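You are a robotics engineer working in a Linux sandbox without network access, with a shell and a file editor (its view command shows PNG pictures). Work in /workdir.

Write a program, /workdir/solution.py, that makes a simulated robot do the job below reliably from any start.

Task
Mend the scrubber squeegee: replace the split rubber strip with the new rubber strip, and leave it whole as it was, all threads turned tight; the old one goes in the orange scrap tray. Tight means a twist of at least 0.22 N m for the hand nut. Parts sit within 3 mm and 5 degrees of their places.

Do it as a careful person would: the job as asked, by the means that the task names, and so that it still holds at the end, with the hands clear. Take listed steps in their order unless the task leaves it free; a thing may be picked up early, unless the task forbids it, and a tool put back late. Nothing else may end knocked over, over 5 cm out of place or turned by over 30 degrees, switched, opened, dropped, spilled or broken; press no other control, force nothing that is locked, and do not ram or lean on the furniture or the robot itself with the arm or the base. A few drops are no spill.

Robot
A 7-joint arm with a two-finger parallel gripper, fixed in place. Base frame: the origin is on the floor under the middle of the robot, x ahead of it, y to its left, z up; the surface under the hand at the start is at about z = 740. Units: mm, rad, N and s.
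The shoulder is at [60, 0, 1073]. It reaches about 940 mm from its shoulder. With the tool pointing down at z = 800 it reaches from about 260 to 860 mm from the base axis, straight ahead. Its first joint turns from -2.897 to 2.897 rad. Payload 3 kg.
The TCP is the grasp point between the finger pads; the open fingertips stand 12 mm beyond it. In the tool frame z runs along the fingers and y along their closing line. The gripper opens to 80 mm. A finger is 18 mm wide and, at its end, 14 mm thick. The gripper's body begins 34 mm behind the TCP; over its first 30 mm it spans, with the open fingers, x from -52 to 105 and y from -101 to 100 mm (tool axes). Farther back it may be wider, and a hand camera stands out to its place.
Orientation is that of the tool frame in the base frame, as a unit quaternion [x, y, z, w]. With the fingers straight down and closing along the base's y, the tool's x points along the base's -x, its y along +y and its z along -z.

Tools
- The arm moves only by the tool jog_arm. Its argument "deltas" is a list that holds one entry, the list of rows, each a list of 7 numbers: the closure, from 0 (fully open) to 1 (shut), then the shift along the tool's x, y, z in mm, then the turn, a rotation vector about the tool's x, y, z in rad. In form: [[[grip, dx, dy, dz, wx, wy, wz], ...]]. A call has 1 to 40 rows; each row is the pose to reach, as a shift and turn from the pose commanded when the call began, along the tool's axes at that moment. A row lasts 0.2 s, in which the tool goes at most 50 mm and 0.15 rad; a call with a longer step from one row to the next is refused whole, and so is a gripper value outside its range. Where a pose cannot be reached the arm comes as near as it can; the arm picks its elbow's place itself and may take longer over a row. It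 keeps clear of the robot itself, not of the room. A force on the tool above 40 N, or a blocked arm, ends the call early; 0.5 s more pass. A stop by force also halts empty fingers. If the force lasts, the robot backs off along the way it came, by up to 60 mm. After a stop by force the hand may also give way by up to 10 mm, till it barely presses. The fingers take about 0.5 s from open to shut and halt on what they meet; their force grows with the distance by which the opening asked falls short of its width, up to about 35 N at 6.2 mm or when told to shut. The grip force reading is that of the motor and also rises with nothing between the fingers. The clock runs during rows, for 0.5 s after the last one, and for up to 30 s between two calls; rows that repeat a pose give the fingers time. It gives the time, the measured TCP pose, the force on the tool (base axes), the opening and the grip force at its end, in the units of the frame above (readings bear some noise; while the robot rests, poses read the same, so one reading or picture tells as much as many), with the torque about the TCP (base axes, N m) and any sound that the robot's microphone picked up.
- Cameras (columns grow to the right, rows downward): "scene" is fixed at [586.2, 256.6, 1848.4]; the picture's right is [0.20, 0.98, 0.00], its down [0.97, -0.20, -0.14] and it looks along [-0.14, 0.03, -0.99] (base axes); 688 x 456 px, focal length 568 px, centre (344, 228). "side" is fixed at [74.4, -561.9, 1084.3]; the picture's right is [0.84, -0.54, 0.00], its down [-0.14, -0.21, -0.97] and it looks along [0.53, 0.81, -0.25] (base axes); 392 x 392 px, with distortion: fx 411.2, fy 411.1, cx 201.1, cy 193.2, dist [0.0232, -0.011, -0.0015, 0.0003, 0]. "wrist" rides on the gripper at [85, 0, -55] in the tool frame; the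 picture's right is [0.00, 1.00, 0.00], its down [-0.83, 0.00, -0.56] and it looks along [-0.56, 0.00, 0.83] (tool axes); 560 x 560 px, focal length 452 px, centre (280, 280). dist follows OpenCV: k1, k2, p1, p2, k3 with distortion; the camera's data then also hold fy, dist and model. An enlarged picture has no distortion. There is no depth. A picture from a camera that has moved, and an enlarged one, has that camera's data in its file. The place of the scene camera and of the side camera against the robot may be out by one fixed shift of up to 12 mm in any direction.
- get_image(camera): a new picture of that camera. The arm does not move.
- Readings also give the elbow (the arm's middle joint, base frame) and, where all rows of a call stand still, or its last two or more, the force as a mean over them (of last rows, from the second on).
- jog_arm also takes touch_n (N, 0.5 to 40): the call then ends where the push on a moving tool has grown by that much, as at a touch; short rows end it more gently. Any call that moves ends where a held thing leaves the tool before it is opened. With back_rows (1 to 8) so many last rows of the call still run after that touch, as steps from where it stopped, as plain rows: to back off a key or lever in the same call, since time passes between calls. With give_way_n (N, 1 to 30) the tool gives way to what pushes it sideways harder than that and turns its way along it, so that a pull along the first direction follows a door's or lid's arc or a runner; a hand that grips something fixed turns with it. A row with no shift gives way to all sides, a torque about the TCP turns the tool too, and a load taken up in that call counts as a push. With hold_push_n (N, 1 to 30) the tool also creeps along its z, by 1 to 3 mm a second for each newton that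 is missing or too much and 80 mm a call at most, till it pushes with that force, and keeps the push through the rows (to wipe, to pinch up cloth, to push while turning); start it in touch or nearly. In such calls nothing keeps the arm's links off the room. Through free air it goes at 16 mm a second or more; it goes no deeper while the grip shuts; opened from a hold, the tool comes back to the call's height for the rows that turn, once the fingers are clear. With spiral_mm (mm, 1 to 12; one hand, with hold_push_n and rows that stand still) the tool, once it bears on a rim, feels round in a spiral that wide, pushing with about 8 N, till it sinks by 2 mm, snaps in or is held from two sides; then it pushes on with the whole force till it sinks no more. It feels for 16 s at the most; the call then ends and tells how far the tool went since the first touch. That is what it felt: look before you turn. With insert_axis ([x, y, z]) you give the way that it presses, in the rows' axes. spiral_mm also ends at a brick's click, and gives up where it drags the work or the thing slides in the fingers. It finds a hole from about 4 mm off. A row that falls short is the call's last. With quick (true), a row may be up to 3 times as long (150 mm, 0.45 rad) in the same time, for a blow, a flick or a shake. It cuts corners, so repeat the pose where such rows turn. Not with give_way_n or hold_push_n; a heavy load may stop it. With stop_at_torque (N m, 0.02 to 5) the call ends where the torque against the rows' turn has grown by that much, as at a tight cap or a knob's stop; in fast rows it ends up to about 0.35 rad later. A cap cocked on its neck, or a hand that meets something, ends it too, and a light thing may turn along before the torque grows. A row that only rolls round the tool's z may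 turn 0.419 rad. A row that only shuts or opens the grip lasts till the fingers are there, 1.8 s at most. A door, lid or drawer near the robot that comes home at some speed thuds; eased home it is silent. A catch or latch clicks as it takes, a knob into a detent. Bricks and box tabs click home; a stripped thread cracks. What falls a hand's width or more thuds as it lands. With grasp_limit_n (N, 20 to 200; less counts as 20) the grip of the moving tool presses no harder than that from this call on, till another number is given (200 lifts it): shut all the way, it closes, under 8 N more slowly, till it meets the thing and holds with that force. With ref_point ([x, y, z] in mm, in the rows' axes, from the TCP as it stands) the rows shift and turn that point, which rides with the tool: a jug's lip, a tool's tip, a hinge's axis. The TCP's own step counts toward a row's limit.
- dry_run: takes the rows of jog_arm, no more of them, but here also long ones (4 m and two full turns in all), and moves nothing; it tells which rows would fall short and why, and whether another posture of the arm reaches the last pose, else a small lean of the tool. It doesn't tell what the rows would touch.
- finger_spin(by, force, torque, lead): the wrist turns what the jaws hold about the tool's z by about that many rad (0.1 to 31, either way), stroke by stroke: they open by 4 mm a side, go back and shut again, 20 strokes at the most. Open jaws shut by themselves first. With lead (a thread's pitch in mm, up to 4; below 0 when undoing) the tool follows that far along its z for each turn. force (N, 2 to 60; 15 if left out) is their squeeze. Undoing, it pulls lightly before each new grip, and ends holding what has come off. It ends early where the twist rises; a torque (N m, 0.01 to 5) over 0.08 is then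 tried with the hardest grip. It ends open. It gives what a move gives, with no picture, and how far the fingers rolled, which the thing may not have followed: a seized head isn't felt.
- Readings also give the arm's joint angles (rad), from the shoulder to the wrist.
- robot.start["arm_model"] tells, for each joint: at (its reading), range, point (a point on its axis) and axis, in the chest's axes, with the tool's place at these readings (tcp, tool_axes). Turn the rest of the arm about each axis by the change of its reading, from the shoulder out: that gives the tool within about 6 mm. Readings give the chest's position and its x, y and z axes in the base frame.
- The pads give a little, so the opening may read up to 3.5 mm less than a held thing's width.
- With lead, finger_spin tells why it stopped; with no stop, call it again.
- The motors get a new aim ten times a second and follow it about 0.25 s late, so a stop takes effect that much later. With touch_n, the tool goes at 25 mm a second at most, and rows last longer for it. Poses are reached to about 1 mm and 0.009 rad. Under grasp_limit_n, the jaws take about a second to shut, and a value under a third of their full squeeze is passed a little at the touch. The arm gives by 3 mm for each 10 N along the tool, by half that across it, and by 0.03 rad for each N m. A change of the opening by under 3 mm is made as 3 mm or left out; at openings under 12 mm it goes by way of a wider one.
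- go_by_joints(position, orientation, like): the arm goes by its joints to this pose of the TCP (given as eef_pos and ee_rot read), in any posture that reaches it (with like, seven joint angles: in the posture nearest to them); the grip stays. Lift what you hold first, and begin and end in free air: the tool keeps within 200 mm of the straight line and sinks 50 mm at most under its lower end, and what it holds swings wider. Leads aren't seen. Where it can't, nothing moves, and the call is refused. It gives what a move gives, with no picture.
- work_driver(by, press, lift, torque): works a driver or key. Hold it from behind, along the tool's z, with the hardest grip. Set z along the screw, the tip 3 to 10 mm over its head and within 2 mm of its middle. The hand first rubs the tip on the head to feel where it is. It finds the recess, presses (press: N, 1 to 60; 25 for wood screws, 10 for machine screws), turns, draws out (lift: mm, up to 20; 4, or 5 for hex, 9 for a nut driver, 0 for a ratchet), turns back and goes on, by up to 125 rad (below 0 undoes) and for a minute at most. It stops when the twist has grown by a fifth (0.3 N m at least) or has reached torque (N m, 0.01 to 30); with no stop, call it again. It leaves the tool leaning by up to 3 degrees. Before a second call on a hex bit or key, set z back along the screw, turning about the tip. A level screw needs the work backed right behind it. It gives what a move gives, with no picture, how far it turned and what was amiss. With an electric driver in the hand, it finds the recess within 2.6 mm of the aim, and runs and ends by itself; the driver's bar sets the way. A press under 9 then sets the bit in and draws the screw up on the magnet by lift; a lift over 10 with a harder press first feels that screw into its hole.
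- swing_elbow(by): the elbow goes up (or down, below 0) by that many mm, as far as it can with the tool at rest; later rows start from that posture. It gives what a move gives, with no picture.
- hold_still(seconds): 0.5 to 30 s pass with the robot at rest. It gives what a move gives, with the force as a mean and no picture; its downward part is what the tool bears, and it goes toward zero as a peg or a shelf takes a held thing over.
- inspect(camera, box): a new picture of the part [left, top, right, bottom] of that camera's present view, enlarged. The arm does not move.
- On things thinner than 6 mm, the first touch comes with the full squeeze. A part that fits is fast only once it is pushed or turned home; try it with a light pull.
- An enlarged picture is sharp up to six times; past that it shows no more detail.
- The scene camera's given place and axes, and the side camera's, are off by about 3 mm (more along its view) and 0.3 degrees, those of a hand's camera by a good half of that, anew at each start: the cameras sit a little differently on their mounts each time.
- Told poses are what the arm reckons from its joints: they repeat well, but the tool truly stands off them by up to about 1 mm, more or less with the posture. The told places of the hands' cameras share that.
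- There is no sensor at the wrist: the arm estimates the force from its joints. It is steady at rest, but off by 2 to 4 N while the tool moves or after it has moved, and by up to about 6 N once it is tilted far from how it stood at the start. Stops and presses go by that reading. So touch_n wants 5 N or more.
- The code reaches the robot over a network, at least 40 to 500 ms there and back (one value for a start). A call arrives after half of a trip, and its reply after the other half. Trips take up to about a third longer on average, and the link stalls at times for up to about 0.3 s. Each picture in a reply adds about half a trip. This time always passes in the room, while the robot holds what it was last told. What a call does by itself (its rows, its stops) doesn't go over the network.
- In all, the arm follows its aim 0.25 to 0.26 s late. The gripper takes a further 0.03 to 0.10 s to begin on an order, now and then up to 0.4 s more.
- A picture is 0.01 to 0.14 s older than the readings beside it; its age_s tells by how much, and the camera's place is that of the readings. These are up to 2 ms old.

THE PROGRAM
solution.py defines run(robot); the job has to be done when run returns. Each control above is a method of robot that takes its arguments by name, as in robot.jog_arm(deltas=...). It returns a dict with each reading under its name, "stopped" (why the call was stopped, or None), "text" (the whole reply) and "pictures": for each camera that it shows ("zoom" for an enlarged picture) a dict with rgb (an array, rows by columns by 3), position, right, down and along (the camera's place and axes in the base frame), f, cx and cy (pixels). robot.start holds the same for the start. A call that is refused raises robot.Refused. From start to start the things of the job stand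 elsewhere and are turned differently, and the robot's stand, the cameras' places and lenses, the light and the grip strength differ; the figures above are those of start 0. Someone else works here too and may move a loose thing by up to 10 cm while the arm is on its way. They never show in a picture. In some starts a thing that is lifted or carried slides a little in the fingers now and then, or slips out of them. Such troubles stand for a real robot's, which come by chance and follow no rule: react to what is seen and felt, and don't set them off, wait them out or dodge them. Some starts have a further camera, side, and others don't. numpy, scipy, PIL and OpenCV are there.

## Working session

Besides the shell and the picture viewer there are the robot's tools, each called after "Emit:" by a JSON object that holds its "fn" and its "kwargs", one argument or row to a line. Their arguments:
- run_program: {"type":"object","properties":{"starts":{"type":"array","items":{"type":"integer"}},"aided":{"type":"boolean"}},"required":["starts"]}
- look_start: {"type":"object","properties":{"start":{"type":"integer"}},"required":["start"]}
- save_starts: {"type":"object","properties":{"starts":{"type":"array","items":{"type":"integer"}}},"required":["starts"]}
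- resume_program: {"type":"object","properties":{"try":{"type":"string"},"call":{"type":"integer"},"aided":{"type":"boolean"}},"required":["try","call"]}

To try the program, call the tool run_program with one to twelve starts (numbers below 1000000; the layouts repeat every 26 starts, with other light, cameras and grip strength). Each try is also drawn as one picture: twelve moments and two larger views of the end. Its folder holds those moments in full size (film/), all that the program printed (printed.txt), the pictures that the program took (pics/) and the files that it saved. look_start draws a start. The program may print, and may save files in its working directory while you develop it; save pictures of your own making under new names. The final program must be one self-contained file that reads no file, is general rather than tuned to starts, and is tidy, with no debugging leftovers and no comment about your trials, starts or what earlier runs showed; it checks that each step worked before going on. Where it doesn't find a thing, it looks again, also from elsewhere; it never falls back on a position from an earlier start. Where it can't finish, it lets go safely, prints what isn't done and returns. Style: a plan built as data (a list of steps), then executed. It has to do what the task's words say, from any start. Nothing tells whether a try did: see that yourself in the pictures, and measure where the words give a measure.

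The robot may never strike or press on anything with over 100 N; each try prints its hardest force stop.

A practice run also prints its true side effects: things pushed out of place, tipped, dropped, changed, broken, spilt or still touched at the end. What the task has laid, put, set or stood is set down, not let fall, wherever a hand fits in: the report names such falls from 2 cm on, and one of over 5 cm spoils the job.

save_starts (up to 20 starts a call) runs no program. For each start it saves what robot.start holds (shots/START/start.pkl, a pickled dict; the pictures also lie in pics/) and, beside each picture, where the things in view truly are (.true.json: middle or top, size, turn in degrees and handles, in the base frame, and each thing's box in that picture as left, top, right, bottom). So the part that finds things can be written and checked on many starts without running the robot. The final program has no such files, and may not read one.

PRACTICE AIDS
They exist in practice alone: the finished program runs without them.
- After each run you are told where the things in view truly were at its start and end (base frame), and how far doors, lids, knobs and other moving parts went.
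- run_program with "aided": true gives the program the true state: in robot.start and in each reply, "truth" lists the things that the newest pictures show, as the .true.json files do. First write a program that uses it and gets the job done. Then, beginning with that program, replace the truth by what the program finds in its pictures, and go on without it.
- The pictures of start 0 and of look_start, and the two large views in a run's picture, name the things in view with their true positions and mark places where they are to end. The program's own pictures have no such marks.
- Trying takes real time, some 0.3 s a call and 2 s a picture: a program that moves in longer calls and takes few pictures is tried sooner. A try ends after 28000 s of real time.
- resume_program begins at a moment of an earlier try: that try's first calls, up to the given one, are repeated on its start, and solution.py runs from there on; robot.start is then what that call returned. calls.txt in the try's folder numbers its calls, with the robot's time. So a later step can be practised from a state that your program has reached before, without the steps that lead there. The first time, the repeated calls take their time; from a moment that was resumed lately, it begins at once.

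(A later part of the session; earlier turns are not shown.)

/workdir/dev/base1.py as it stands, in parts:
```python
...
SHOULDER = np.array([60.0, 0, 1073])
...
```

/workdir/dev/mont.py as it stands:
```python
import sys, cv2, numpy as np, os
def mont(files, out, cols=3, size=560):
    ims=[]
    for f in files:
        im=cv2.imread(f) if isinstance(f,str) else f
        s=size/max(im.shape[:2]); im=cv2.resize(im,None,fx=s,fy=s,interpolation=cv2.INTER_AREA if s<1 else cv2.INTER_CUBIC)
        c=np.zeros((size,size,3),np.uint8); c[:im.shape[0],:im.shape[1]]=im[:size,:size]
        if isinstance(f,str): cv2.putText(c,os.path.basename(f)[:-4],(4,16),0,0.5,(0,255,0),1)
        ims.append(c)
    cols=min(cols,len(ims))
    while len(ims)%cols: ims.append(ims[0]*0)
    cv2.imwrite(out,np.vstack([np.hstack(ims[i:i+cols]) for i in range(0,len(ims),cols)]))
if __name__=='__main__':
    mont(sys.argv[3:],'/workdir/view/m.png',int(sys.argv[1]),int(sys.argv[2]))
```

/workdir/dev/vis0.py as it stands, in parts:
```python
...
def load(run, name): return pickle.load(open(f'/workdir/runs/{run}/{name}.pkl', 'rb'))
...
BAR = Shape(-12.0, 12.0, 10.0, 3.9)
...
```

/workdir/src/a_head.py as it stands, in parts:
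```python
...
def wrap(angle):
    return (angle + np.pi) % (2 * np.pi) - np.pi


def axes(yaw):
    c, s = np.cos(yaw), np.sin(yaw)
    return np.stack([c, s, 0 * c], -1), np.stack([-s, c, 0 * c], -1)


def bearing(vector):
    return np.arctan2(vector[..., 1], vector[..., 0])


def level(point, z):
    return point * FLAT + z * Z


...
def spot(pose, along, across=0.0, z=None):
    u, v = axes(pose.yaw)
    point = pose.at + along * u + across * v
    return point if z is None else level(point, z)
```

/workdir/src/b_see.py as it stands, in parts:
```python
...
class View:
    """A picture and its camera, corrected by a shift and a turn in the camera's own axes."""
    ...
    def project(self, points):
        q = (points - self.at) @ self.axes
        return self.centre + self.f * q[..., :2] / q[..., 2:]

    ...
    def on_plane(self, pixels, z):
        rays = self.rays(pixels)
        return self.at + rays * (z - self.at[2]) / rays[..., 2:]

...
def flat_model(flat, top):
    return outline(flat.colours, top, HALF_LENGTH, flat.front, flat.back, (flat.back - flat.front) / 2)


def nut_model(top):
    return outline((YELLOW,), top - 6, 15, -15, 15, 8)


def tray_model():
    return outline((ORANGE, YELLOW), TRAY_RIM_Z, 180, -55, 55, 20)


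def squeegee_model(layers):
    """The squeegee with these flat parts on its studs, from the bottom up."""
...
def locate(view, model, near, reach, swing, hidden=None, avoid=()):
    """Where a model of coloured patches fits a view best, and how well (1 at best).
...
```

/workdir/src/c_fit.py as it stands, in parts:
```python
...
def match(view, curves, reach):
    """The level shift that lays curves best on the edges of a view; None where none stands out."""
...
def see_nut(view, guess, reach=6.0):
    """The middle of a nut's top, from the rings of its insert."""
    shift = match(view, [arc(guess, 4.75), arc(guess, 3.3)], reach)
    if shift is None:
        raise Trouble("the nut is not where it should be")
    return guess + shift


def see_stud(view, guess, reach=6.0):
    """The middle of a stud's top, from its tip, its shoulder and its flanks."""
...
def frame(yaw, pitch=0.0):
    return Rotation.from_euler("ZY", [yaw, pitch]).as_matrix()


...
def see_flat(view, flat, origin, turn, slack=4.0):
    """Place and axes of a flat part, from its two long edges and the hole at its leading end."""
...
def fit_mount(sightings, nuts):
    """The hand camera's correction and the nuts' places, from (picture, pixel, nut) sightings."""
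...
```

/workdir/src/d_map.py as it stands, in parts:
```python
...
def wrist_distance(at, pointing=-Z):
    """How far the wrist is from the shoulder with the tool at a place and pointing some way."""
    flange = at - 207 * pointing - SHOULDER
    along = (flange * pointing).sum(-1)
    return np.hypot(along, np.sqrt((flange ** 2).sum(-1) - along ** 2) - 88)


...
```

```bash
cd /workdir; ls runs/009_start0 runs/010_start0 runs/011_start0 | tr '\n' ' '; cat shots/0/pics/*scene*.true.json | head -120; cat dev/t10.py
```

```text
runs/009_start0: bar_down.pkl bar_grip.pkl bar_open.pkl bar_parked.pkl bar_side.pkl bar_up.pkl bare.pkl barstud0_0.pkl barstud0_1.pkl barstud1_0.pkl barstud1_1.pkl calls.txt film film.png my_bar_down.png my_bar_grip.png my_bar_open.png my_bar_parked.png my_bar_side.png my_bar_up.png my_bare.png my_barstud0_0.png my_barstud0_1.png my_barstud1_0.png my_barstud1_1.png my_nut0_0.png my_nut0_1.png my_nut0_2.png my_nut0_3.png my_nut0_4.png my_nut0_at.png my_nut0_down.png my_nut0_held.png my_nut0_parked.png my_nut0_up.png my_nut1_0.png my_nut1_1.png my_nut1_2.png my_nut1_3.png my_nut1_4.png my_nut1_at.png my_nut1_down.png my_nut1_held.png my_nut1_parked.png my_nut1_up.png my_old_0.png my_old_down.png my_old_grip.png my_old_in.png my_old_open.png my_old_tray.png my_old_tray2.png my_old_up.png my_scene_a.png my_stud0_0.png my_stud0_1.png my_stud0_2.png my_stud1_0.png my_stud1_1.png my_stud1_2.png nut0_0.pkl nut0_1.pkl nut0_2.pkl nut0_3.pkl nut0_4.pkl nut0_at.pkl nut0_down.pkl nut0_held.pkl nut0_parked.pkl nut0_up.pkl nut1_0.pkl nut1_1.pkl nut1_2.pkl nut1_3.pkl nut1_4.pkl nut1_at.pkl nut1_down.pkl nut1_held.pkl nut1_parked.pkl nut1_up.pkl old_0.pkl old_down.pkl old_grip.pkl old_in.pkl old_open.pkl old_tray.pkl old_tray2.pkl old_up.pkl pics printed.txt scene_a.pkl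 solution.py stud0_0.pkl stud0_1.pkl stud0_2.pkl stud1_0.pkl stud1_1.pkl stud1_2.pkl  runs/010_start0: a_stud0.pkl a_stud1.pkl b_stud0.pkl b_stud1.pkl bar_done.pkl bar_grip.pkl bar_hover0.pkl bar_hover1.pkl bar_hover2.pkl bar_hover3.pkl bar_hover4.pkl bar_hover5.pkl bar_look.pkl bar_on.pkl c_stud0.pkl c_stud1.pkl calls.txt film film.png my_a_stud0.png my_a_stud1.png my_b_stud0.png my_b_stud1.png my_bar_done.png my_bar_grip.png my_bar_hover0.png my_bar_hover1.png my_bar_hover2.png my_bar_hover3.png my_bar_hover4.png my_bar_hover5.png my_bar_look.png my_bar_on.png my_c_stud0.png my_c_stud1.png my_new_done.png my_new_grip.png my_new_hover0.png my_new_hover1.png my_new_hover2.png my_new_hover3.png my_new_look.png my_new_on.png new_done.pkl new_grip.pkl new_hover0.pkl new_hover1.pkl new_hover2.pkl new_hover3.pkl new_look.pkl new_on.pkl pics printed.txt solution.py  runs/011_start0: calls.txt film film.png my_n_done.png my_n_grip.png my_n_hover0.png my_n_hover1.png my_n_hover2.png my_n_look.png my_n_on.png my_n_turn0.png n_done.pkl n_grip.pkl n_hover0.pkl n_hover1.pkl n_hover2.pkl n_look.pkl n_on.pkl n_turn0.pkl pics printed.txt solution.py {"time_s": 0.0, "things": [{"name": "scrubber squeegee", "centre": [533.0, 234.0, 771.0], "size": [320.0, 88.0, 62.0], "yaw": -86.0, "tilt": 0, "foot_top_z": [740.0, 802.0], "box": [246, 255, 408, 314]}, {"name": "new rubber strip", "centre": [486.0, 626.0, 756.0], "size": [320.0, 45.0, 5.0], "yaw": -177.0, "tilt": 0, "foot_top_z": [754.0, 759.0], "box": [485, 135, 558, 298]}, {"name": "clamp bar", "centre": [519.0, 233.0, 786.0], "size": [320.0, 24.0, 10.0], "yaw": -86.0, "tilt": 0, "foot_top_z": [781.0, 791.0], "box": [240, 243, 409, 302]}, {"name": "hand nut", "centre": [512.0, 332.0, 799.0], "size": [34.0, 34.0, 17.0], "yaw": -86.0, "tilt":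 0, "foot_top_z": [791.0, 808.0], "box": [368, 248, 386, 266]}, {"name": "hand nut", "centre": [526.0, 133.0, 799.0], "size": [34.0, 34.0, 17.0], "yaw": -86.0, "tilt": 0, "foot_top_z": [791.0, 808.0], "box": [262, 278, 281, 296]}, {"name": "split rubber strip", "centre": [511.0, 232.0, 778.0], "size": [320.0, 45.0, 5.0], "yaw": -86.0, "tilt": 0, "foot_top_z": [776.0, 781.0], "box": [238, 234, 409, 304]}, {"name": "orange scrap tray", "top": [524.0, -58.0, 744.0], "size": [102.0, 352.0], "yaw": -96.0}]}import pickle, json, time
exec(open('/workdir/src/a_head.py').read()+open('/workdir/src/b_see.py').read())
from mont import mont
ims=[]
def plain(view):
    L=np.log(cv2.GaussianBlur(view.rgb,(0,0),1.2)+4)
    edge=np.sqrt(sum(cv2.Scharr(L,-1,*d,scale=1/32)**2 for d in((1,0),(0,1)))).max(-1)
    return edge
for n in range(26):
    s=pickle.load(open(f'../shots/{n}/start.pkl','rb')); V=View(s['pictures']['scene'])
    c=Pose(V.on_plane(V.centre,TABLE_Z),0.)
    p,sc=locate(V,squeegee_model([OLD,BAR]),c,400,np.pi); p=Pose(level(p.at,TABLE_Z),p.yaw)
    H=160; cell=4.
    e=plain(V); cl=V.colours()
    ok=((e<0.022)&np.isin(cl,(GREY,DARK))).astype(np.float32)
    m=(V.from_above(ok,p,H,cell)>0.9).astype(np.uint8)
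    m=cv2.morphologyEx(m,cv2.MORPH_OPEN,cv2.getStructuringElement(cv2.MORPH_ELLIPSE,(5,5)))
    k,lab=cv2.connectedComponents(m,connectivity=4)
    near=lab[H-30:H+30,H-60:H+60]; cnt=np.bincount(near.ravel(),minlength=k); cnt[0]=0
    t=lab==cnt.argmax()
    im=V.from_above(V.rgb,p,H,cell)[:,:,::-1].copy(); im[t,1]+=60; im[(m>0)&~t,0]+=50
    im=np.clip(im,0,255).astype(np.uint8)[::-1][40:250].copy(); cv2.putText(im,str(n),(3,14),0,.5,(0,255,255),1); ims.append(im)
    print(n,np.percentile(V.from_above(e,p,H,cell)[t],[50,90]).round(3),end='; ')
ims+= [ims[0]*0]*4
cv2.imwrite('../view/m.png',np.vstack([np.hstack(ims[i:i+5]) for i in range(0,30,5)]))
```

```bash
cd /workdir; python dev/mont.py 4 400 runs/009_start0/my_nut0_0.png runs/009_start0/my_nut0_3.png runs/009_start0/my_nut0_at.png runs/009_start0/my_nut0_held.png runs/009_start0/my_barstud0_0.png runs/009_start0/my_bar_up.png runs/009_start0/my_old_tray.png runs/009_start0/my_old_in.png runs/010_start0/my_new_look.png runs/010_start0/my_new_hover0.png runs/010_start0/my_bar_look.png runs/011_start0/my_n_hover0.png; cat dev/mont.py
```

```text
import sys, cv2, numpy as np, os
def mont(files, out, cols=3, size=560):
    ims=[]
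    for f in files:
        im=cv2.imread(f) if isinstance(f,str) else f
        s=size/max(im.shape[:2]); im=cv2.resize(im,None,fx=s,fy=s,interpolation=cv2.INTER_AREA if s<1 else cv2.INTER_CUBIC)
        c=np.zeros((size,size,3),np.uint8); c[:im.shape[0],:im.shape[1]]=im[:size,:size]
        if isinstance(f,str): cv2.putText(c,os.path.basename(f)[:-4],(4,16),0,0.5,(0,255,0),1)
        ims.append(c)
    cols=min(cols,len(ims))
    while len(ims)%cols: ims.append(ims[0]*0)
    cv2.imwrite(out,np.vstack([np.hstack(ims[i:i+cols]) for i in range(0,len(ims),cols)]))
if __name__=='__main__':
    mont(sys.argv[3:],'/workdir/view/m.png',int(sys.argv[1]),int(sys.argv[2]))
```

View /workdir/view/m.png

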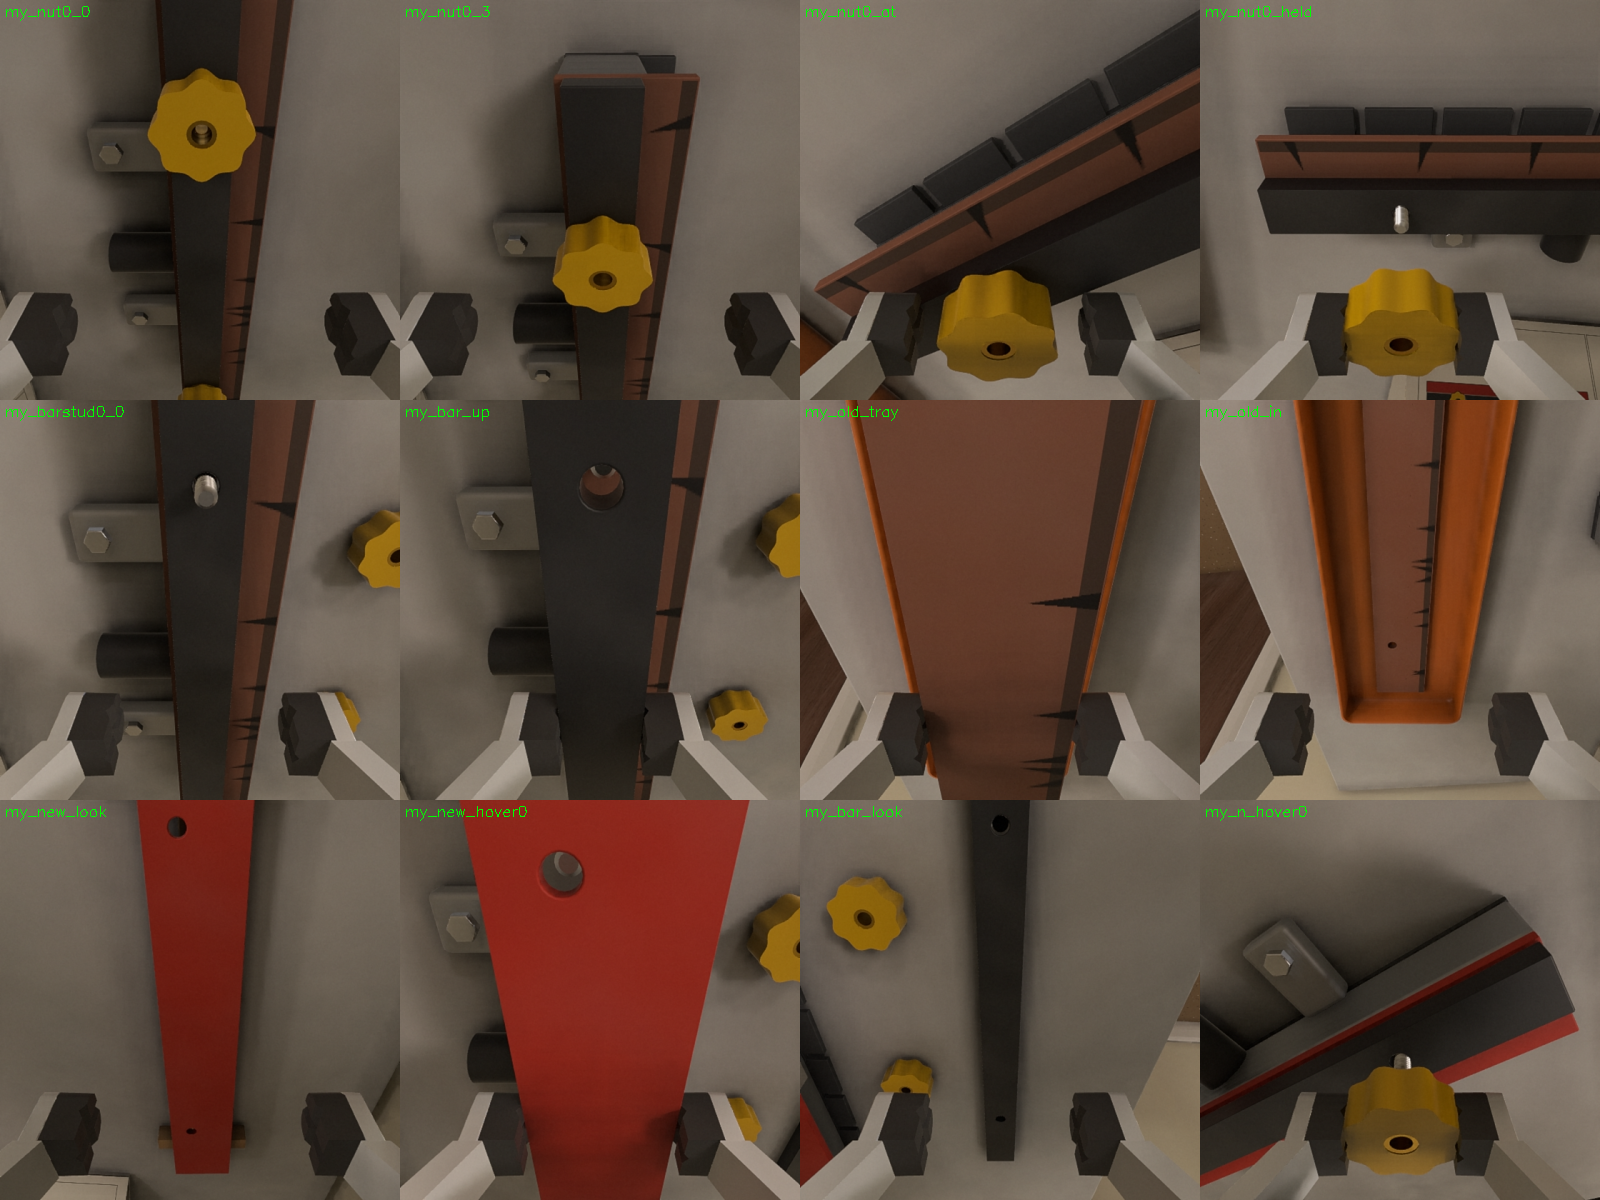

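View /workdir/start0/pics/000_scene.png

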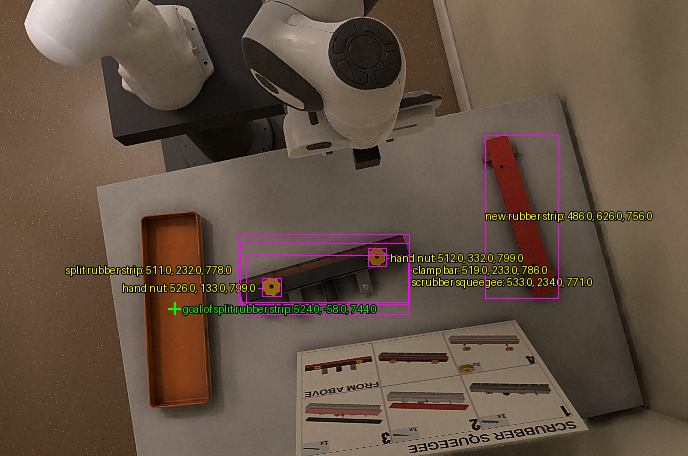

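```bash
cd /workdir/dev; cat > t12.py <<'E'
import pickle, time
exec(''.join(open(f'/workdir/src/{f}.py').read() for f in ('a_head','b_see','c_fit','d_map')))
np.set_printoptions(precision=2,suppress=True,linewidth=200)
def L(r,n): return pickle.load(open(f'../runs/{r:03d}_start0/{n}.pkl','rb'))
d=L(9,'nut0_0'); V=View(d['pic'],on_hand=True); print(V.tool_at,d['p'],V.tool_axes,d['R'],sep='\n')
N=[np.array([526,133,808.]),np.array([512,332,808.])]
S=[]
for k in (0,1):
    for j in range(5):
        d=L(9,f'nut{k}_{j}'); V=View(d['pic'],on_hand=True); t=time.time()
        p,sc=locate(V,nut_model(808),Pose(N[k]+[8,-9,0],0.),40,0); t1=time.time()-t
        P=see_nut(V,p.at); S.append((d['pic'],V.project(P),k)); print(k,j,p.at,'%.2f'%sc,P,np.round(match.last,2),'%.2f %.2f'%(t1,time.time()-t))
t=time.time(); M,tops=fit_mount(S,N); print(M[:3],M[3:]*1e3,tops,time.time()-t)
def W(r,n): return View(L(r,n)['pic'],M,True)
for n,g in (('nut0_parked',[438,166,757]),('nut1_parked',[430,287,757]),('nut0_down',[438,166,757])):
    V=W(9,n); p,sc=locate(V,nut_model(757),Pose(np.array(g)+[8,-9,0.],0.),40,0); print(n,p.at,sc,see_nut(V,p.at),match.last)
for n,g in (('barstud0_0',0),('barstud0_1',0),('barstud1_0',1),('stud0_0',0),('stud0_1',0),('stud1_0',1),('stud1_1',1),('nut0_held',0),('nut1_held',1)):
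    V=W(9,n); print(n,see_stud(V,level(N[g],802)+[2,-1,0]),np.round(match.last,2))
y=np.radians(-177); ys=np.radians(-86)
for r,n,f,o,yaw in ((10,'new_look',NEW,np.array([486,626,759.])+7.5*axes(y)[1],y),(10,'new_hover0',NEW,[519,233,812.],ys),(10,'new_on',NEW,[519,233,781.],ys),(10,'new_done',NEW,[519,233,781.],ys),(10,'bar_look',BAR,[370,223,750.],ys),(10,'bar_hover0',BAR,[519,233,817.],ys),(10,'bar_on',BAR,[519,233,791.],ys),(10,'bar_done',BAR,[519,233,791.],ys),(9,'bar_parked',BAR,[370,223,750.],ys),(9,'old_0',OLD,[519,233,781.],ys),(9,'barstud0_1',BAR,[519,233,791.],ys)):
    V=W(r,n); o=np.array(o); t=time.time()
    p,sc=locate(V,flat_model(f,o[2]),Pose(o+[5,6,0],yaw+.05),30,0.2)
    try:
        O,T=see_flat(V,f,o,frame(yaw)); print(n,p.at,'%.1f %.2f'%(np.degrees(p.yaw),sc),O,np.degrees([bearing(T[:,0]),T[2,0]]),np.round(match.last,2),'%.2f'%(time.time()-t))
    except Trouble as e: print(n,p.at,sc,e,match.last)
V=W(9,'bare'); print(locate(V,squeegee_model([]),Pose(np.array([530,240,740.]),ys+.1),60,0.3))
V=W(9,'old_in'); print(locate(V,tray_model(),Pose(np.array([530,-50,740.]),np.radians(-180)),60,0.3))
V=W(9,'old_tray'); print(locate(V,tray_model(),Pose(np.array([530,-50,740.]),np.radians(-180)),60,0.3))
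V=View(L(9,'scene_a')['pic']); print(locate(V,squeegee_model([]),Pose(np.array([530,240,740.]),ys+.1),150,0.6),locate(V,flat_model(BAR,750),Pose(np.array([370,223,740.]),ys+.1),150,0.6))
E
python t12.py
```

```text
[523.02 177.47 850.  ]
[522.8 176.7 849.8]
[[ 0.07 -1.    0.  ]
 [-1.   -0.07 -0.  ]
 [ 0.   -0.   -1.  ]]
[[ 0.07 -1.    0.  ]
 [-1.   -0.07 -0.  ]
 [ 0.   -0.   -1.  ]]
0 0 [525. 134. 808.] 0.78 [525.64 133.32 808.  ] [1.13 9.23] 0.07 0.10
0 1 [526. 133. 808.] 0.81 [526.   133.56 808.  ] [ 1.17 10.78] 0.05 0.07
0 2 [523. 133. 808.] 0.84 [525.62 132.92 808.  ] [0.93 7.96] 0.05 0.07
0 3 [524. 129. 808.] 0.82 [525.46 134.28 808.  ] [1.09 9.07] 0.05 0.07
0 4 [525. 133. 808.] 0.82 [525.68 132.88 808.  ] [ 1.31 11.38] 0.05 0.07
1 0 [511. 334. 808.] 0.79 [512.12 332.98 808.  ] [0.97 8.48] 0.05 0.08
1 1 [513. 333. 808.] 0.80 [512.32 333.04 808.  ] [ 1.16 10.86] 0.05 0.08
1 2 [509. 333. 808.] 0.84 [512.08 332.66 808.  ] [0.91 8.01] 0.06 0.08
1 3 [510. 328. 808.] 0.81 [511.84 333.96 808.  ] [0.95 8.48] 0.06 0.08
1 4 [511. 333. 808.] 0.83 [511.9  332.84 808.  ] [ 1.21 10.33] 0.05 0.08
[-0.19 -0.29  1.28] [ 0.34 -0.9   0.68] [[525.89 133.17 808.18]
 [512.26 332.88 808.15]] 0.08307504653930664
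nut0_parked [438. 166. 757.] 0.7400201653356876 [438.8  166.64 757.  ] (np.float64(1.245257977431798), np.float64(9.652867205544542))
nut1_parked [430. 286. 757.] 0.7208052120379351 [431.36 286.9  757.  ] (np.float64(1.2597326372291604), np.float64(9.420581329341005))Traceback (most recent call last):
  File "/workdir/dev/t12.py", line 16, in <module>
    V=W(9,n); p,sc=locate(V,nut_model(757),Pose(np.array(g)+[8,-9,0.],0.),40,0); print(n,p.at,sc,see_nut(V,p.at),match.last)
                                                                                                 ~~~~~~~^^^^^^^^
  File "<string>", line 233, in see_nut
Trouble: the nut is not where it should be
```

```bash
cd /workdir/dev; sed -i "s/,('nut0_down',\[438,166,757\]))/)/" t12.py; python t12.py | tail -n +21
```

```text
nut0_parked [438. 166. 757.] 0.7400201653356876 [438.8  166.64 757.  ] (np.float64(1.245257977431798), np.float64(9.652867205544542))
nut1_parked [430. 286. 757.] 0.7208052120379351 [431.36 286.9  757.  ] (np.float64(1.2597326372291604), np.float64(9.420581329341005))
barstud0_0 [525.86 134.1  802.  ] [1.01 7.9 ]
barstud0_1 [525.78 133.88 802.  ] [1.14 6.54]
barstud1_0 [512.08 332.96 802.  ] [1.04 8.64]
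stud0_0 [525.9  133.58 802.  ] [0.58 5.29]
stud0_1 [525.78 133.8  802.  ] [0.73 5.2 ]
stud1_0 [512.2  333.22 802.  ] [0.55 4.85]
stud1_1 [512.06 333.18 802.  ] [0.69 5.05]
nut0_held [525.98 133.76 802.  ] [1.27 6.19]
nut1_held [512.5  333.32 802.  ] [1.27 6.25]
new_look [529.54 622.62 759.  ] -176.3 0.99 [487.23 619.28 758.92] [-176.37   -0.13] [ 1.12 15.22] 0.15
new_hover0 [515.3  276.47 812.  ] -85.7 0.47 [519.8  233.58 812.81] [-86.21  -0.16] [ 0.73 14.69] 0.15
new_on [516.42 276.57 781.  ] -86.3 0.46 [518.89 234.33 784.05] [-86.19  -0.28] [ 0.61 10.38] 0.14
new_done [515.36 276.49 781.  ] 0.9829351489454229 the hole of the new strip is not where it should be (np.float64(0.7386921856109446), np.float64(9.470967756990978))
bar_look [366.92 266.12 750.  ] -85.5 0.88 [370.1  223.53 749.79] [-85.87   0.38] [ 0.93 10.02] 0.13
bar_hover0 [523.67 276.78 817.  ] -89.0 0.37 [519.81 234.6  817.46] [-85.84  -0.09] [ 0.69 12.41] 0.13
bar_on [517.42 276.61 791.  ] -86.3 0.40 [519.61 234.39 791.81] [-85.81  -0.48] [0.54 8.25] 0.13
bar_done [515.3 276.5 791. ] -85.7 0.59 [519.47 234.63 791.09] [-85.9   -0.37] [ 0.95 11.63] 0.13
bar_parked [368.3  266.65 750.  ] -85.7 0.88 [370.15 223.43 749.6 ] [-85.87   0.26] [ 0.93 10.2 ] 0.14
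old_0 [516.68 272.58 781.  ] -86.3 0.85 [518.81 234.68 780.74] [-85.94  -0.19] [0.76 9.09] 0.14
barstud0_1 [517.74 242.57 791.  ] -86.0 0.59 [518.37 239.17 791.23] [-85.95   0.03] [0.67 6.51] 0.13
(Pose(at=array([517.38, 234.09, 740.  ]), yaw=np.float64(-1.5069831567151235)), np.float64(0.8777888946848421))
(Pose(at=array([598.95, -64.07, 740.  ]), yaw=np.float64(-3.253592653589793)), np.float64(0.44036652391759235))
(Pose(at=array([598.85, -65.01, 740.  ]), yaw=np.float64(-3.247592653589793)), np.float64(-0.3667796142006407))
(Pose(at=array([678.94, 393.57, 740.  ]), yaw=np.float64(-1.6249831567151234)), np.float64(0.46430357879537953)) (Pose(at=array([239.31, 133.9 , 740.  ]), yaw=np.float64(-1.5889831567151234)), np.float64(0.35956969741703004))
```

```bash
cd /workdir; ls runs/011_start0/pics | head -30; cat runs/011_start0/pics/$(ls runs/011_start0/pics | grep json | sed -n 5p); echo; head -5 runs/011_start0/calls.txt | cut -c1-200; du -sh runs; df -h . | tail -1
cat > dev/t13.py <<'E'
import json,glob
exec(''.join(open(f'/workdir/src/{f}.py').read() for f in ('a_head','b_see','c_fit','d_map')))
import pickle
for n in range(26):
    T={}
    for f in glob.glob(f'/workdir/shots/{n}/pics/*.true.json'):
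        for t in json.load(open(f))['things']: T[t['name']]=t
    s=pickle.load(open(f'/workdir/shots/{n}/start.pkl','rb')); V=View(s['pictures']['scene'])
    b=T['clamp bar']; sq=Pose(np.array(b['centre']),np.radians(T['scrubber squeegee']['yaw']))
    out=[n,'az %.0f cam %.0f'%(np.degrees(bearing(sq.at-SHOULDER)),np.degrees(bearing(V.on_plane(V.centre,740)-SHOULDER))),'sq',[int(wrist_distance(spot(sq,u,0,830))) for u in(-145,100)],[int(gap(spot(sq,u,-45,830),SHOULDER)) for u in(-145,100)]]
    t=T.get('orange scrap tray')
    if t:
        y=np.radians(t['yaw']+90); y=y if np.cos(y-sq.yaw+np.pi/2)>0 else y+np.pi
        p=Pose(np.array(t['top']),y); out+=['tray',int(wrist_distance(spot(p,40,0,756))),int(gap(spot(p,120),SHOULDER)),int(np.degrees(wrap(y-sq.yaw)))]
    t=T.get('new rubber strip')
    if t:
        p=Pose(np.array(t['centre']),np.radians(t['yaw'])); out+=['new',[int(wrist_distance(spot(p,l,0,764))) for l in (40,55,95)],int(np.degrees(wrap(p.yaw-sq.yaw))),'offrad',int(np.degrees(wrap(p.yaw+np.pi-bearing(p.at-SHOULDER))))]
        if wrist_distance(spot(p,55,0,764))>708:
            u,v=axes(p.yaw)
            out+=[[int(wrist_distance(spot(p,95,0,764),-Z*np.cos(a)-u*np.sin(a))) for a in np.radians([5,10,15,20,25])]]
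    t=T.get('squeegee leaflet')
    if t: out+=['leaf',t['tilt'],t['foot_top_z'],int((np.array(t['centre'])-sq.at)@axes(sq.yaw)[1])]
    print(*out)
E
python dev/t13.py
```

```text
267_wrist.json
267_wrist.png
271_wrist.json
271_wrist.png
275_wrist.json
275_wrist.png
277_wrist.json
277_wrist.png
280_wrist.json
280_wrist.png
282_wrist.json
282_wrist.png
286_wrist.json
286_wrist.png
290_wrist.json
290_wrist.png
{"position": [599.7, 93.4, 876.5], "right": [-0.482, -0.8762, -0.0011], "down": [-0.7242, 0.3977, 0.5635], "along": [-0.4933, 0.2724, -0.8262], "f": 451.8, "cx": 280.0, "cy": 280.0, "age_s": 0.035}
1 3.5 s jog_arm
2 5.0 s jog_arm
3 5.3 s get_image
4 9.1 s jog_arm
5 9.5 s get_image
199M	runs
/dev/vda        252G  1.7G   80G   3% /
0 az 27 cam 38 sq [499, 398] [550, 440] tray 356 347 -99 new [653, 645, 624] -91 offrad -52
1 az -36 cam -34 sq [433, 398] [478, 439] tray 412 415 -93 new [491, 480, 451] -90 offrad -36
2 az 30 cam 20 sq [594, 419] [655, 470] tray 306 295 -90 new [634, 627, 611] -90 offrad -59
3 az 78 cam 77 sq [684, 589] [733, 632] tray 528 524 -93 new [695, 684, 654] -89 offrad -37
4 az 40 cam 28 sq [552, 347] [620, 405] tray 396 400 -58 new [593, 589, 581] -91 offrad -71
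5 az 80 cam 78 sq [543, 359] [606, 412] tray 364 356 -78 new [676, 670, 656] -90 offrad -63
6 az 73 cam 70 sq [591, 454] [645, 500] tray 514 511 -85 new [694, 686, 664] -90 offrad -51 leaf 0 [740.0, 1005.0] 246
7 az 72 cam 75 sq [656, 584] [703, 627] tray 499 494 -104 new [717, 705, 675] -90 offrad -36
8 az -28 cam -19 sq [322, 229] [374, 270] tray 343 348 -80 new [526, 517, 495] -86 offrad -50 leaf 0 [740.0, 1005.0] 354
9 az 32 cam 29 sq [515, 361] [573, 408] tray 355 348 -86 new [635, 627, 609] -90 offrad -57
10 az 78 cam 65 sq [670, 511] [727, 560] tray 422 422 -75 new [682, 675, 658] -95 offrad -59
11 az 29 cam 22 sq [470, 292] [533, 342] tray 339 342 -62 new [603, 598, 584] -90 offrad -64
12 az 32 cam 33 sq [480, 375] [532, 417] tray 343 333 -99 new [575, 566, 543] -90 offrad -48
13 az 63 cam 64 sq [561, 495] [608, 537] tray 478 480 -85 new [627, 616, 586] -90 offrad -37
14 az 63 cam 62 sq [547, 529] [590, 571] tray 505 506 -99 new [580, 567, 534] -90 offrad -28
15 az 76 cam 78 sq [578, 417] [636, 466] tray 350 340 -81 new [616, 608, 590] -92 offrad -56
16 az 23 cam 19 sq [548, 422] [601, 467] tray 465 462 -88 new [649, 641, 618] -90 offrad -50
17 az -14 cam -15 sq [536, 352] [600, 405] tray 377 371 -68 new [668, 662, 648] -90 offrad -63
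18 az -26 cam -24 sq [491, 400] [540, 442] tray 386 391 -78 new [576, 566, 541] -90 offrad -45 leaf 0 [740.0, 1005.0] 221
19 az 32 cam 19 sq [632, 481] [689, 529] tray 389 389 -82 new [670, 663, 645] -96 offrad -57 leaf 0 [740.0, 1005.0] 224
20 az -16 cam -16 sq [482, 333] [540, 379] tray 501 502 -72 new [679, 672, 654] -90 offrad -58
21 az 29 cam 23 sq [516, 365] [574, 412] tray 422 424 -73 new [632, 625, 606] -90 offrad -56
22 az -17 cam -11 sq [688, 595] [736, 638] tray 410 408 -111 new [758, 747, 719] -90 offrad -40 [707, 697, 687, 678, 671]
23 az 75 cam 71 sq [600, 474] [653, 519] tray 443 439 -99 new [697, 687, 664] -90 offrad -49 leaf 0 [740.0, 1005.0] 246
24 az -14 cam -14 sq [665, 501] [723, 550] tray 416 410 -73 new [780, 773, 753] -90 offrad -56 [746, 739, 733, 727, 723]
25 az 74 cam 77 sq [508, 361] [565, 407] tray 440 435 -86 new [721, 714, 697] -92 offrad -59 [690, 684, 678, 674, 670]
```

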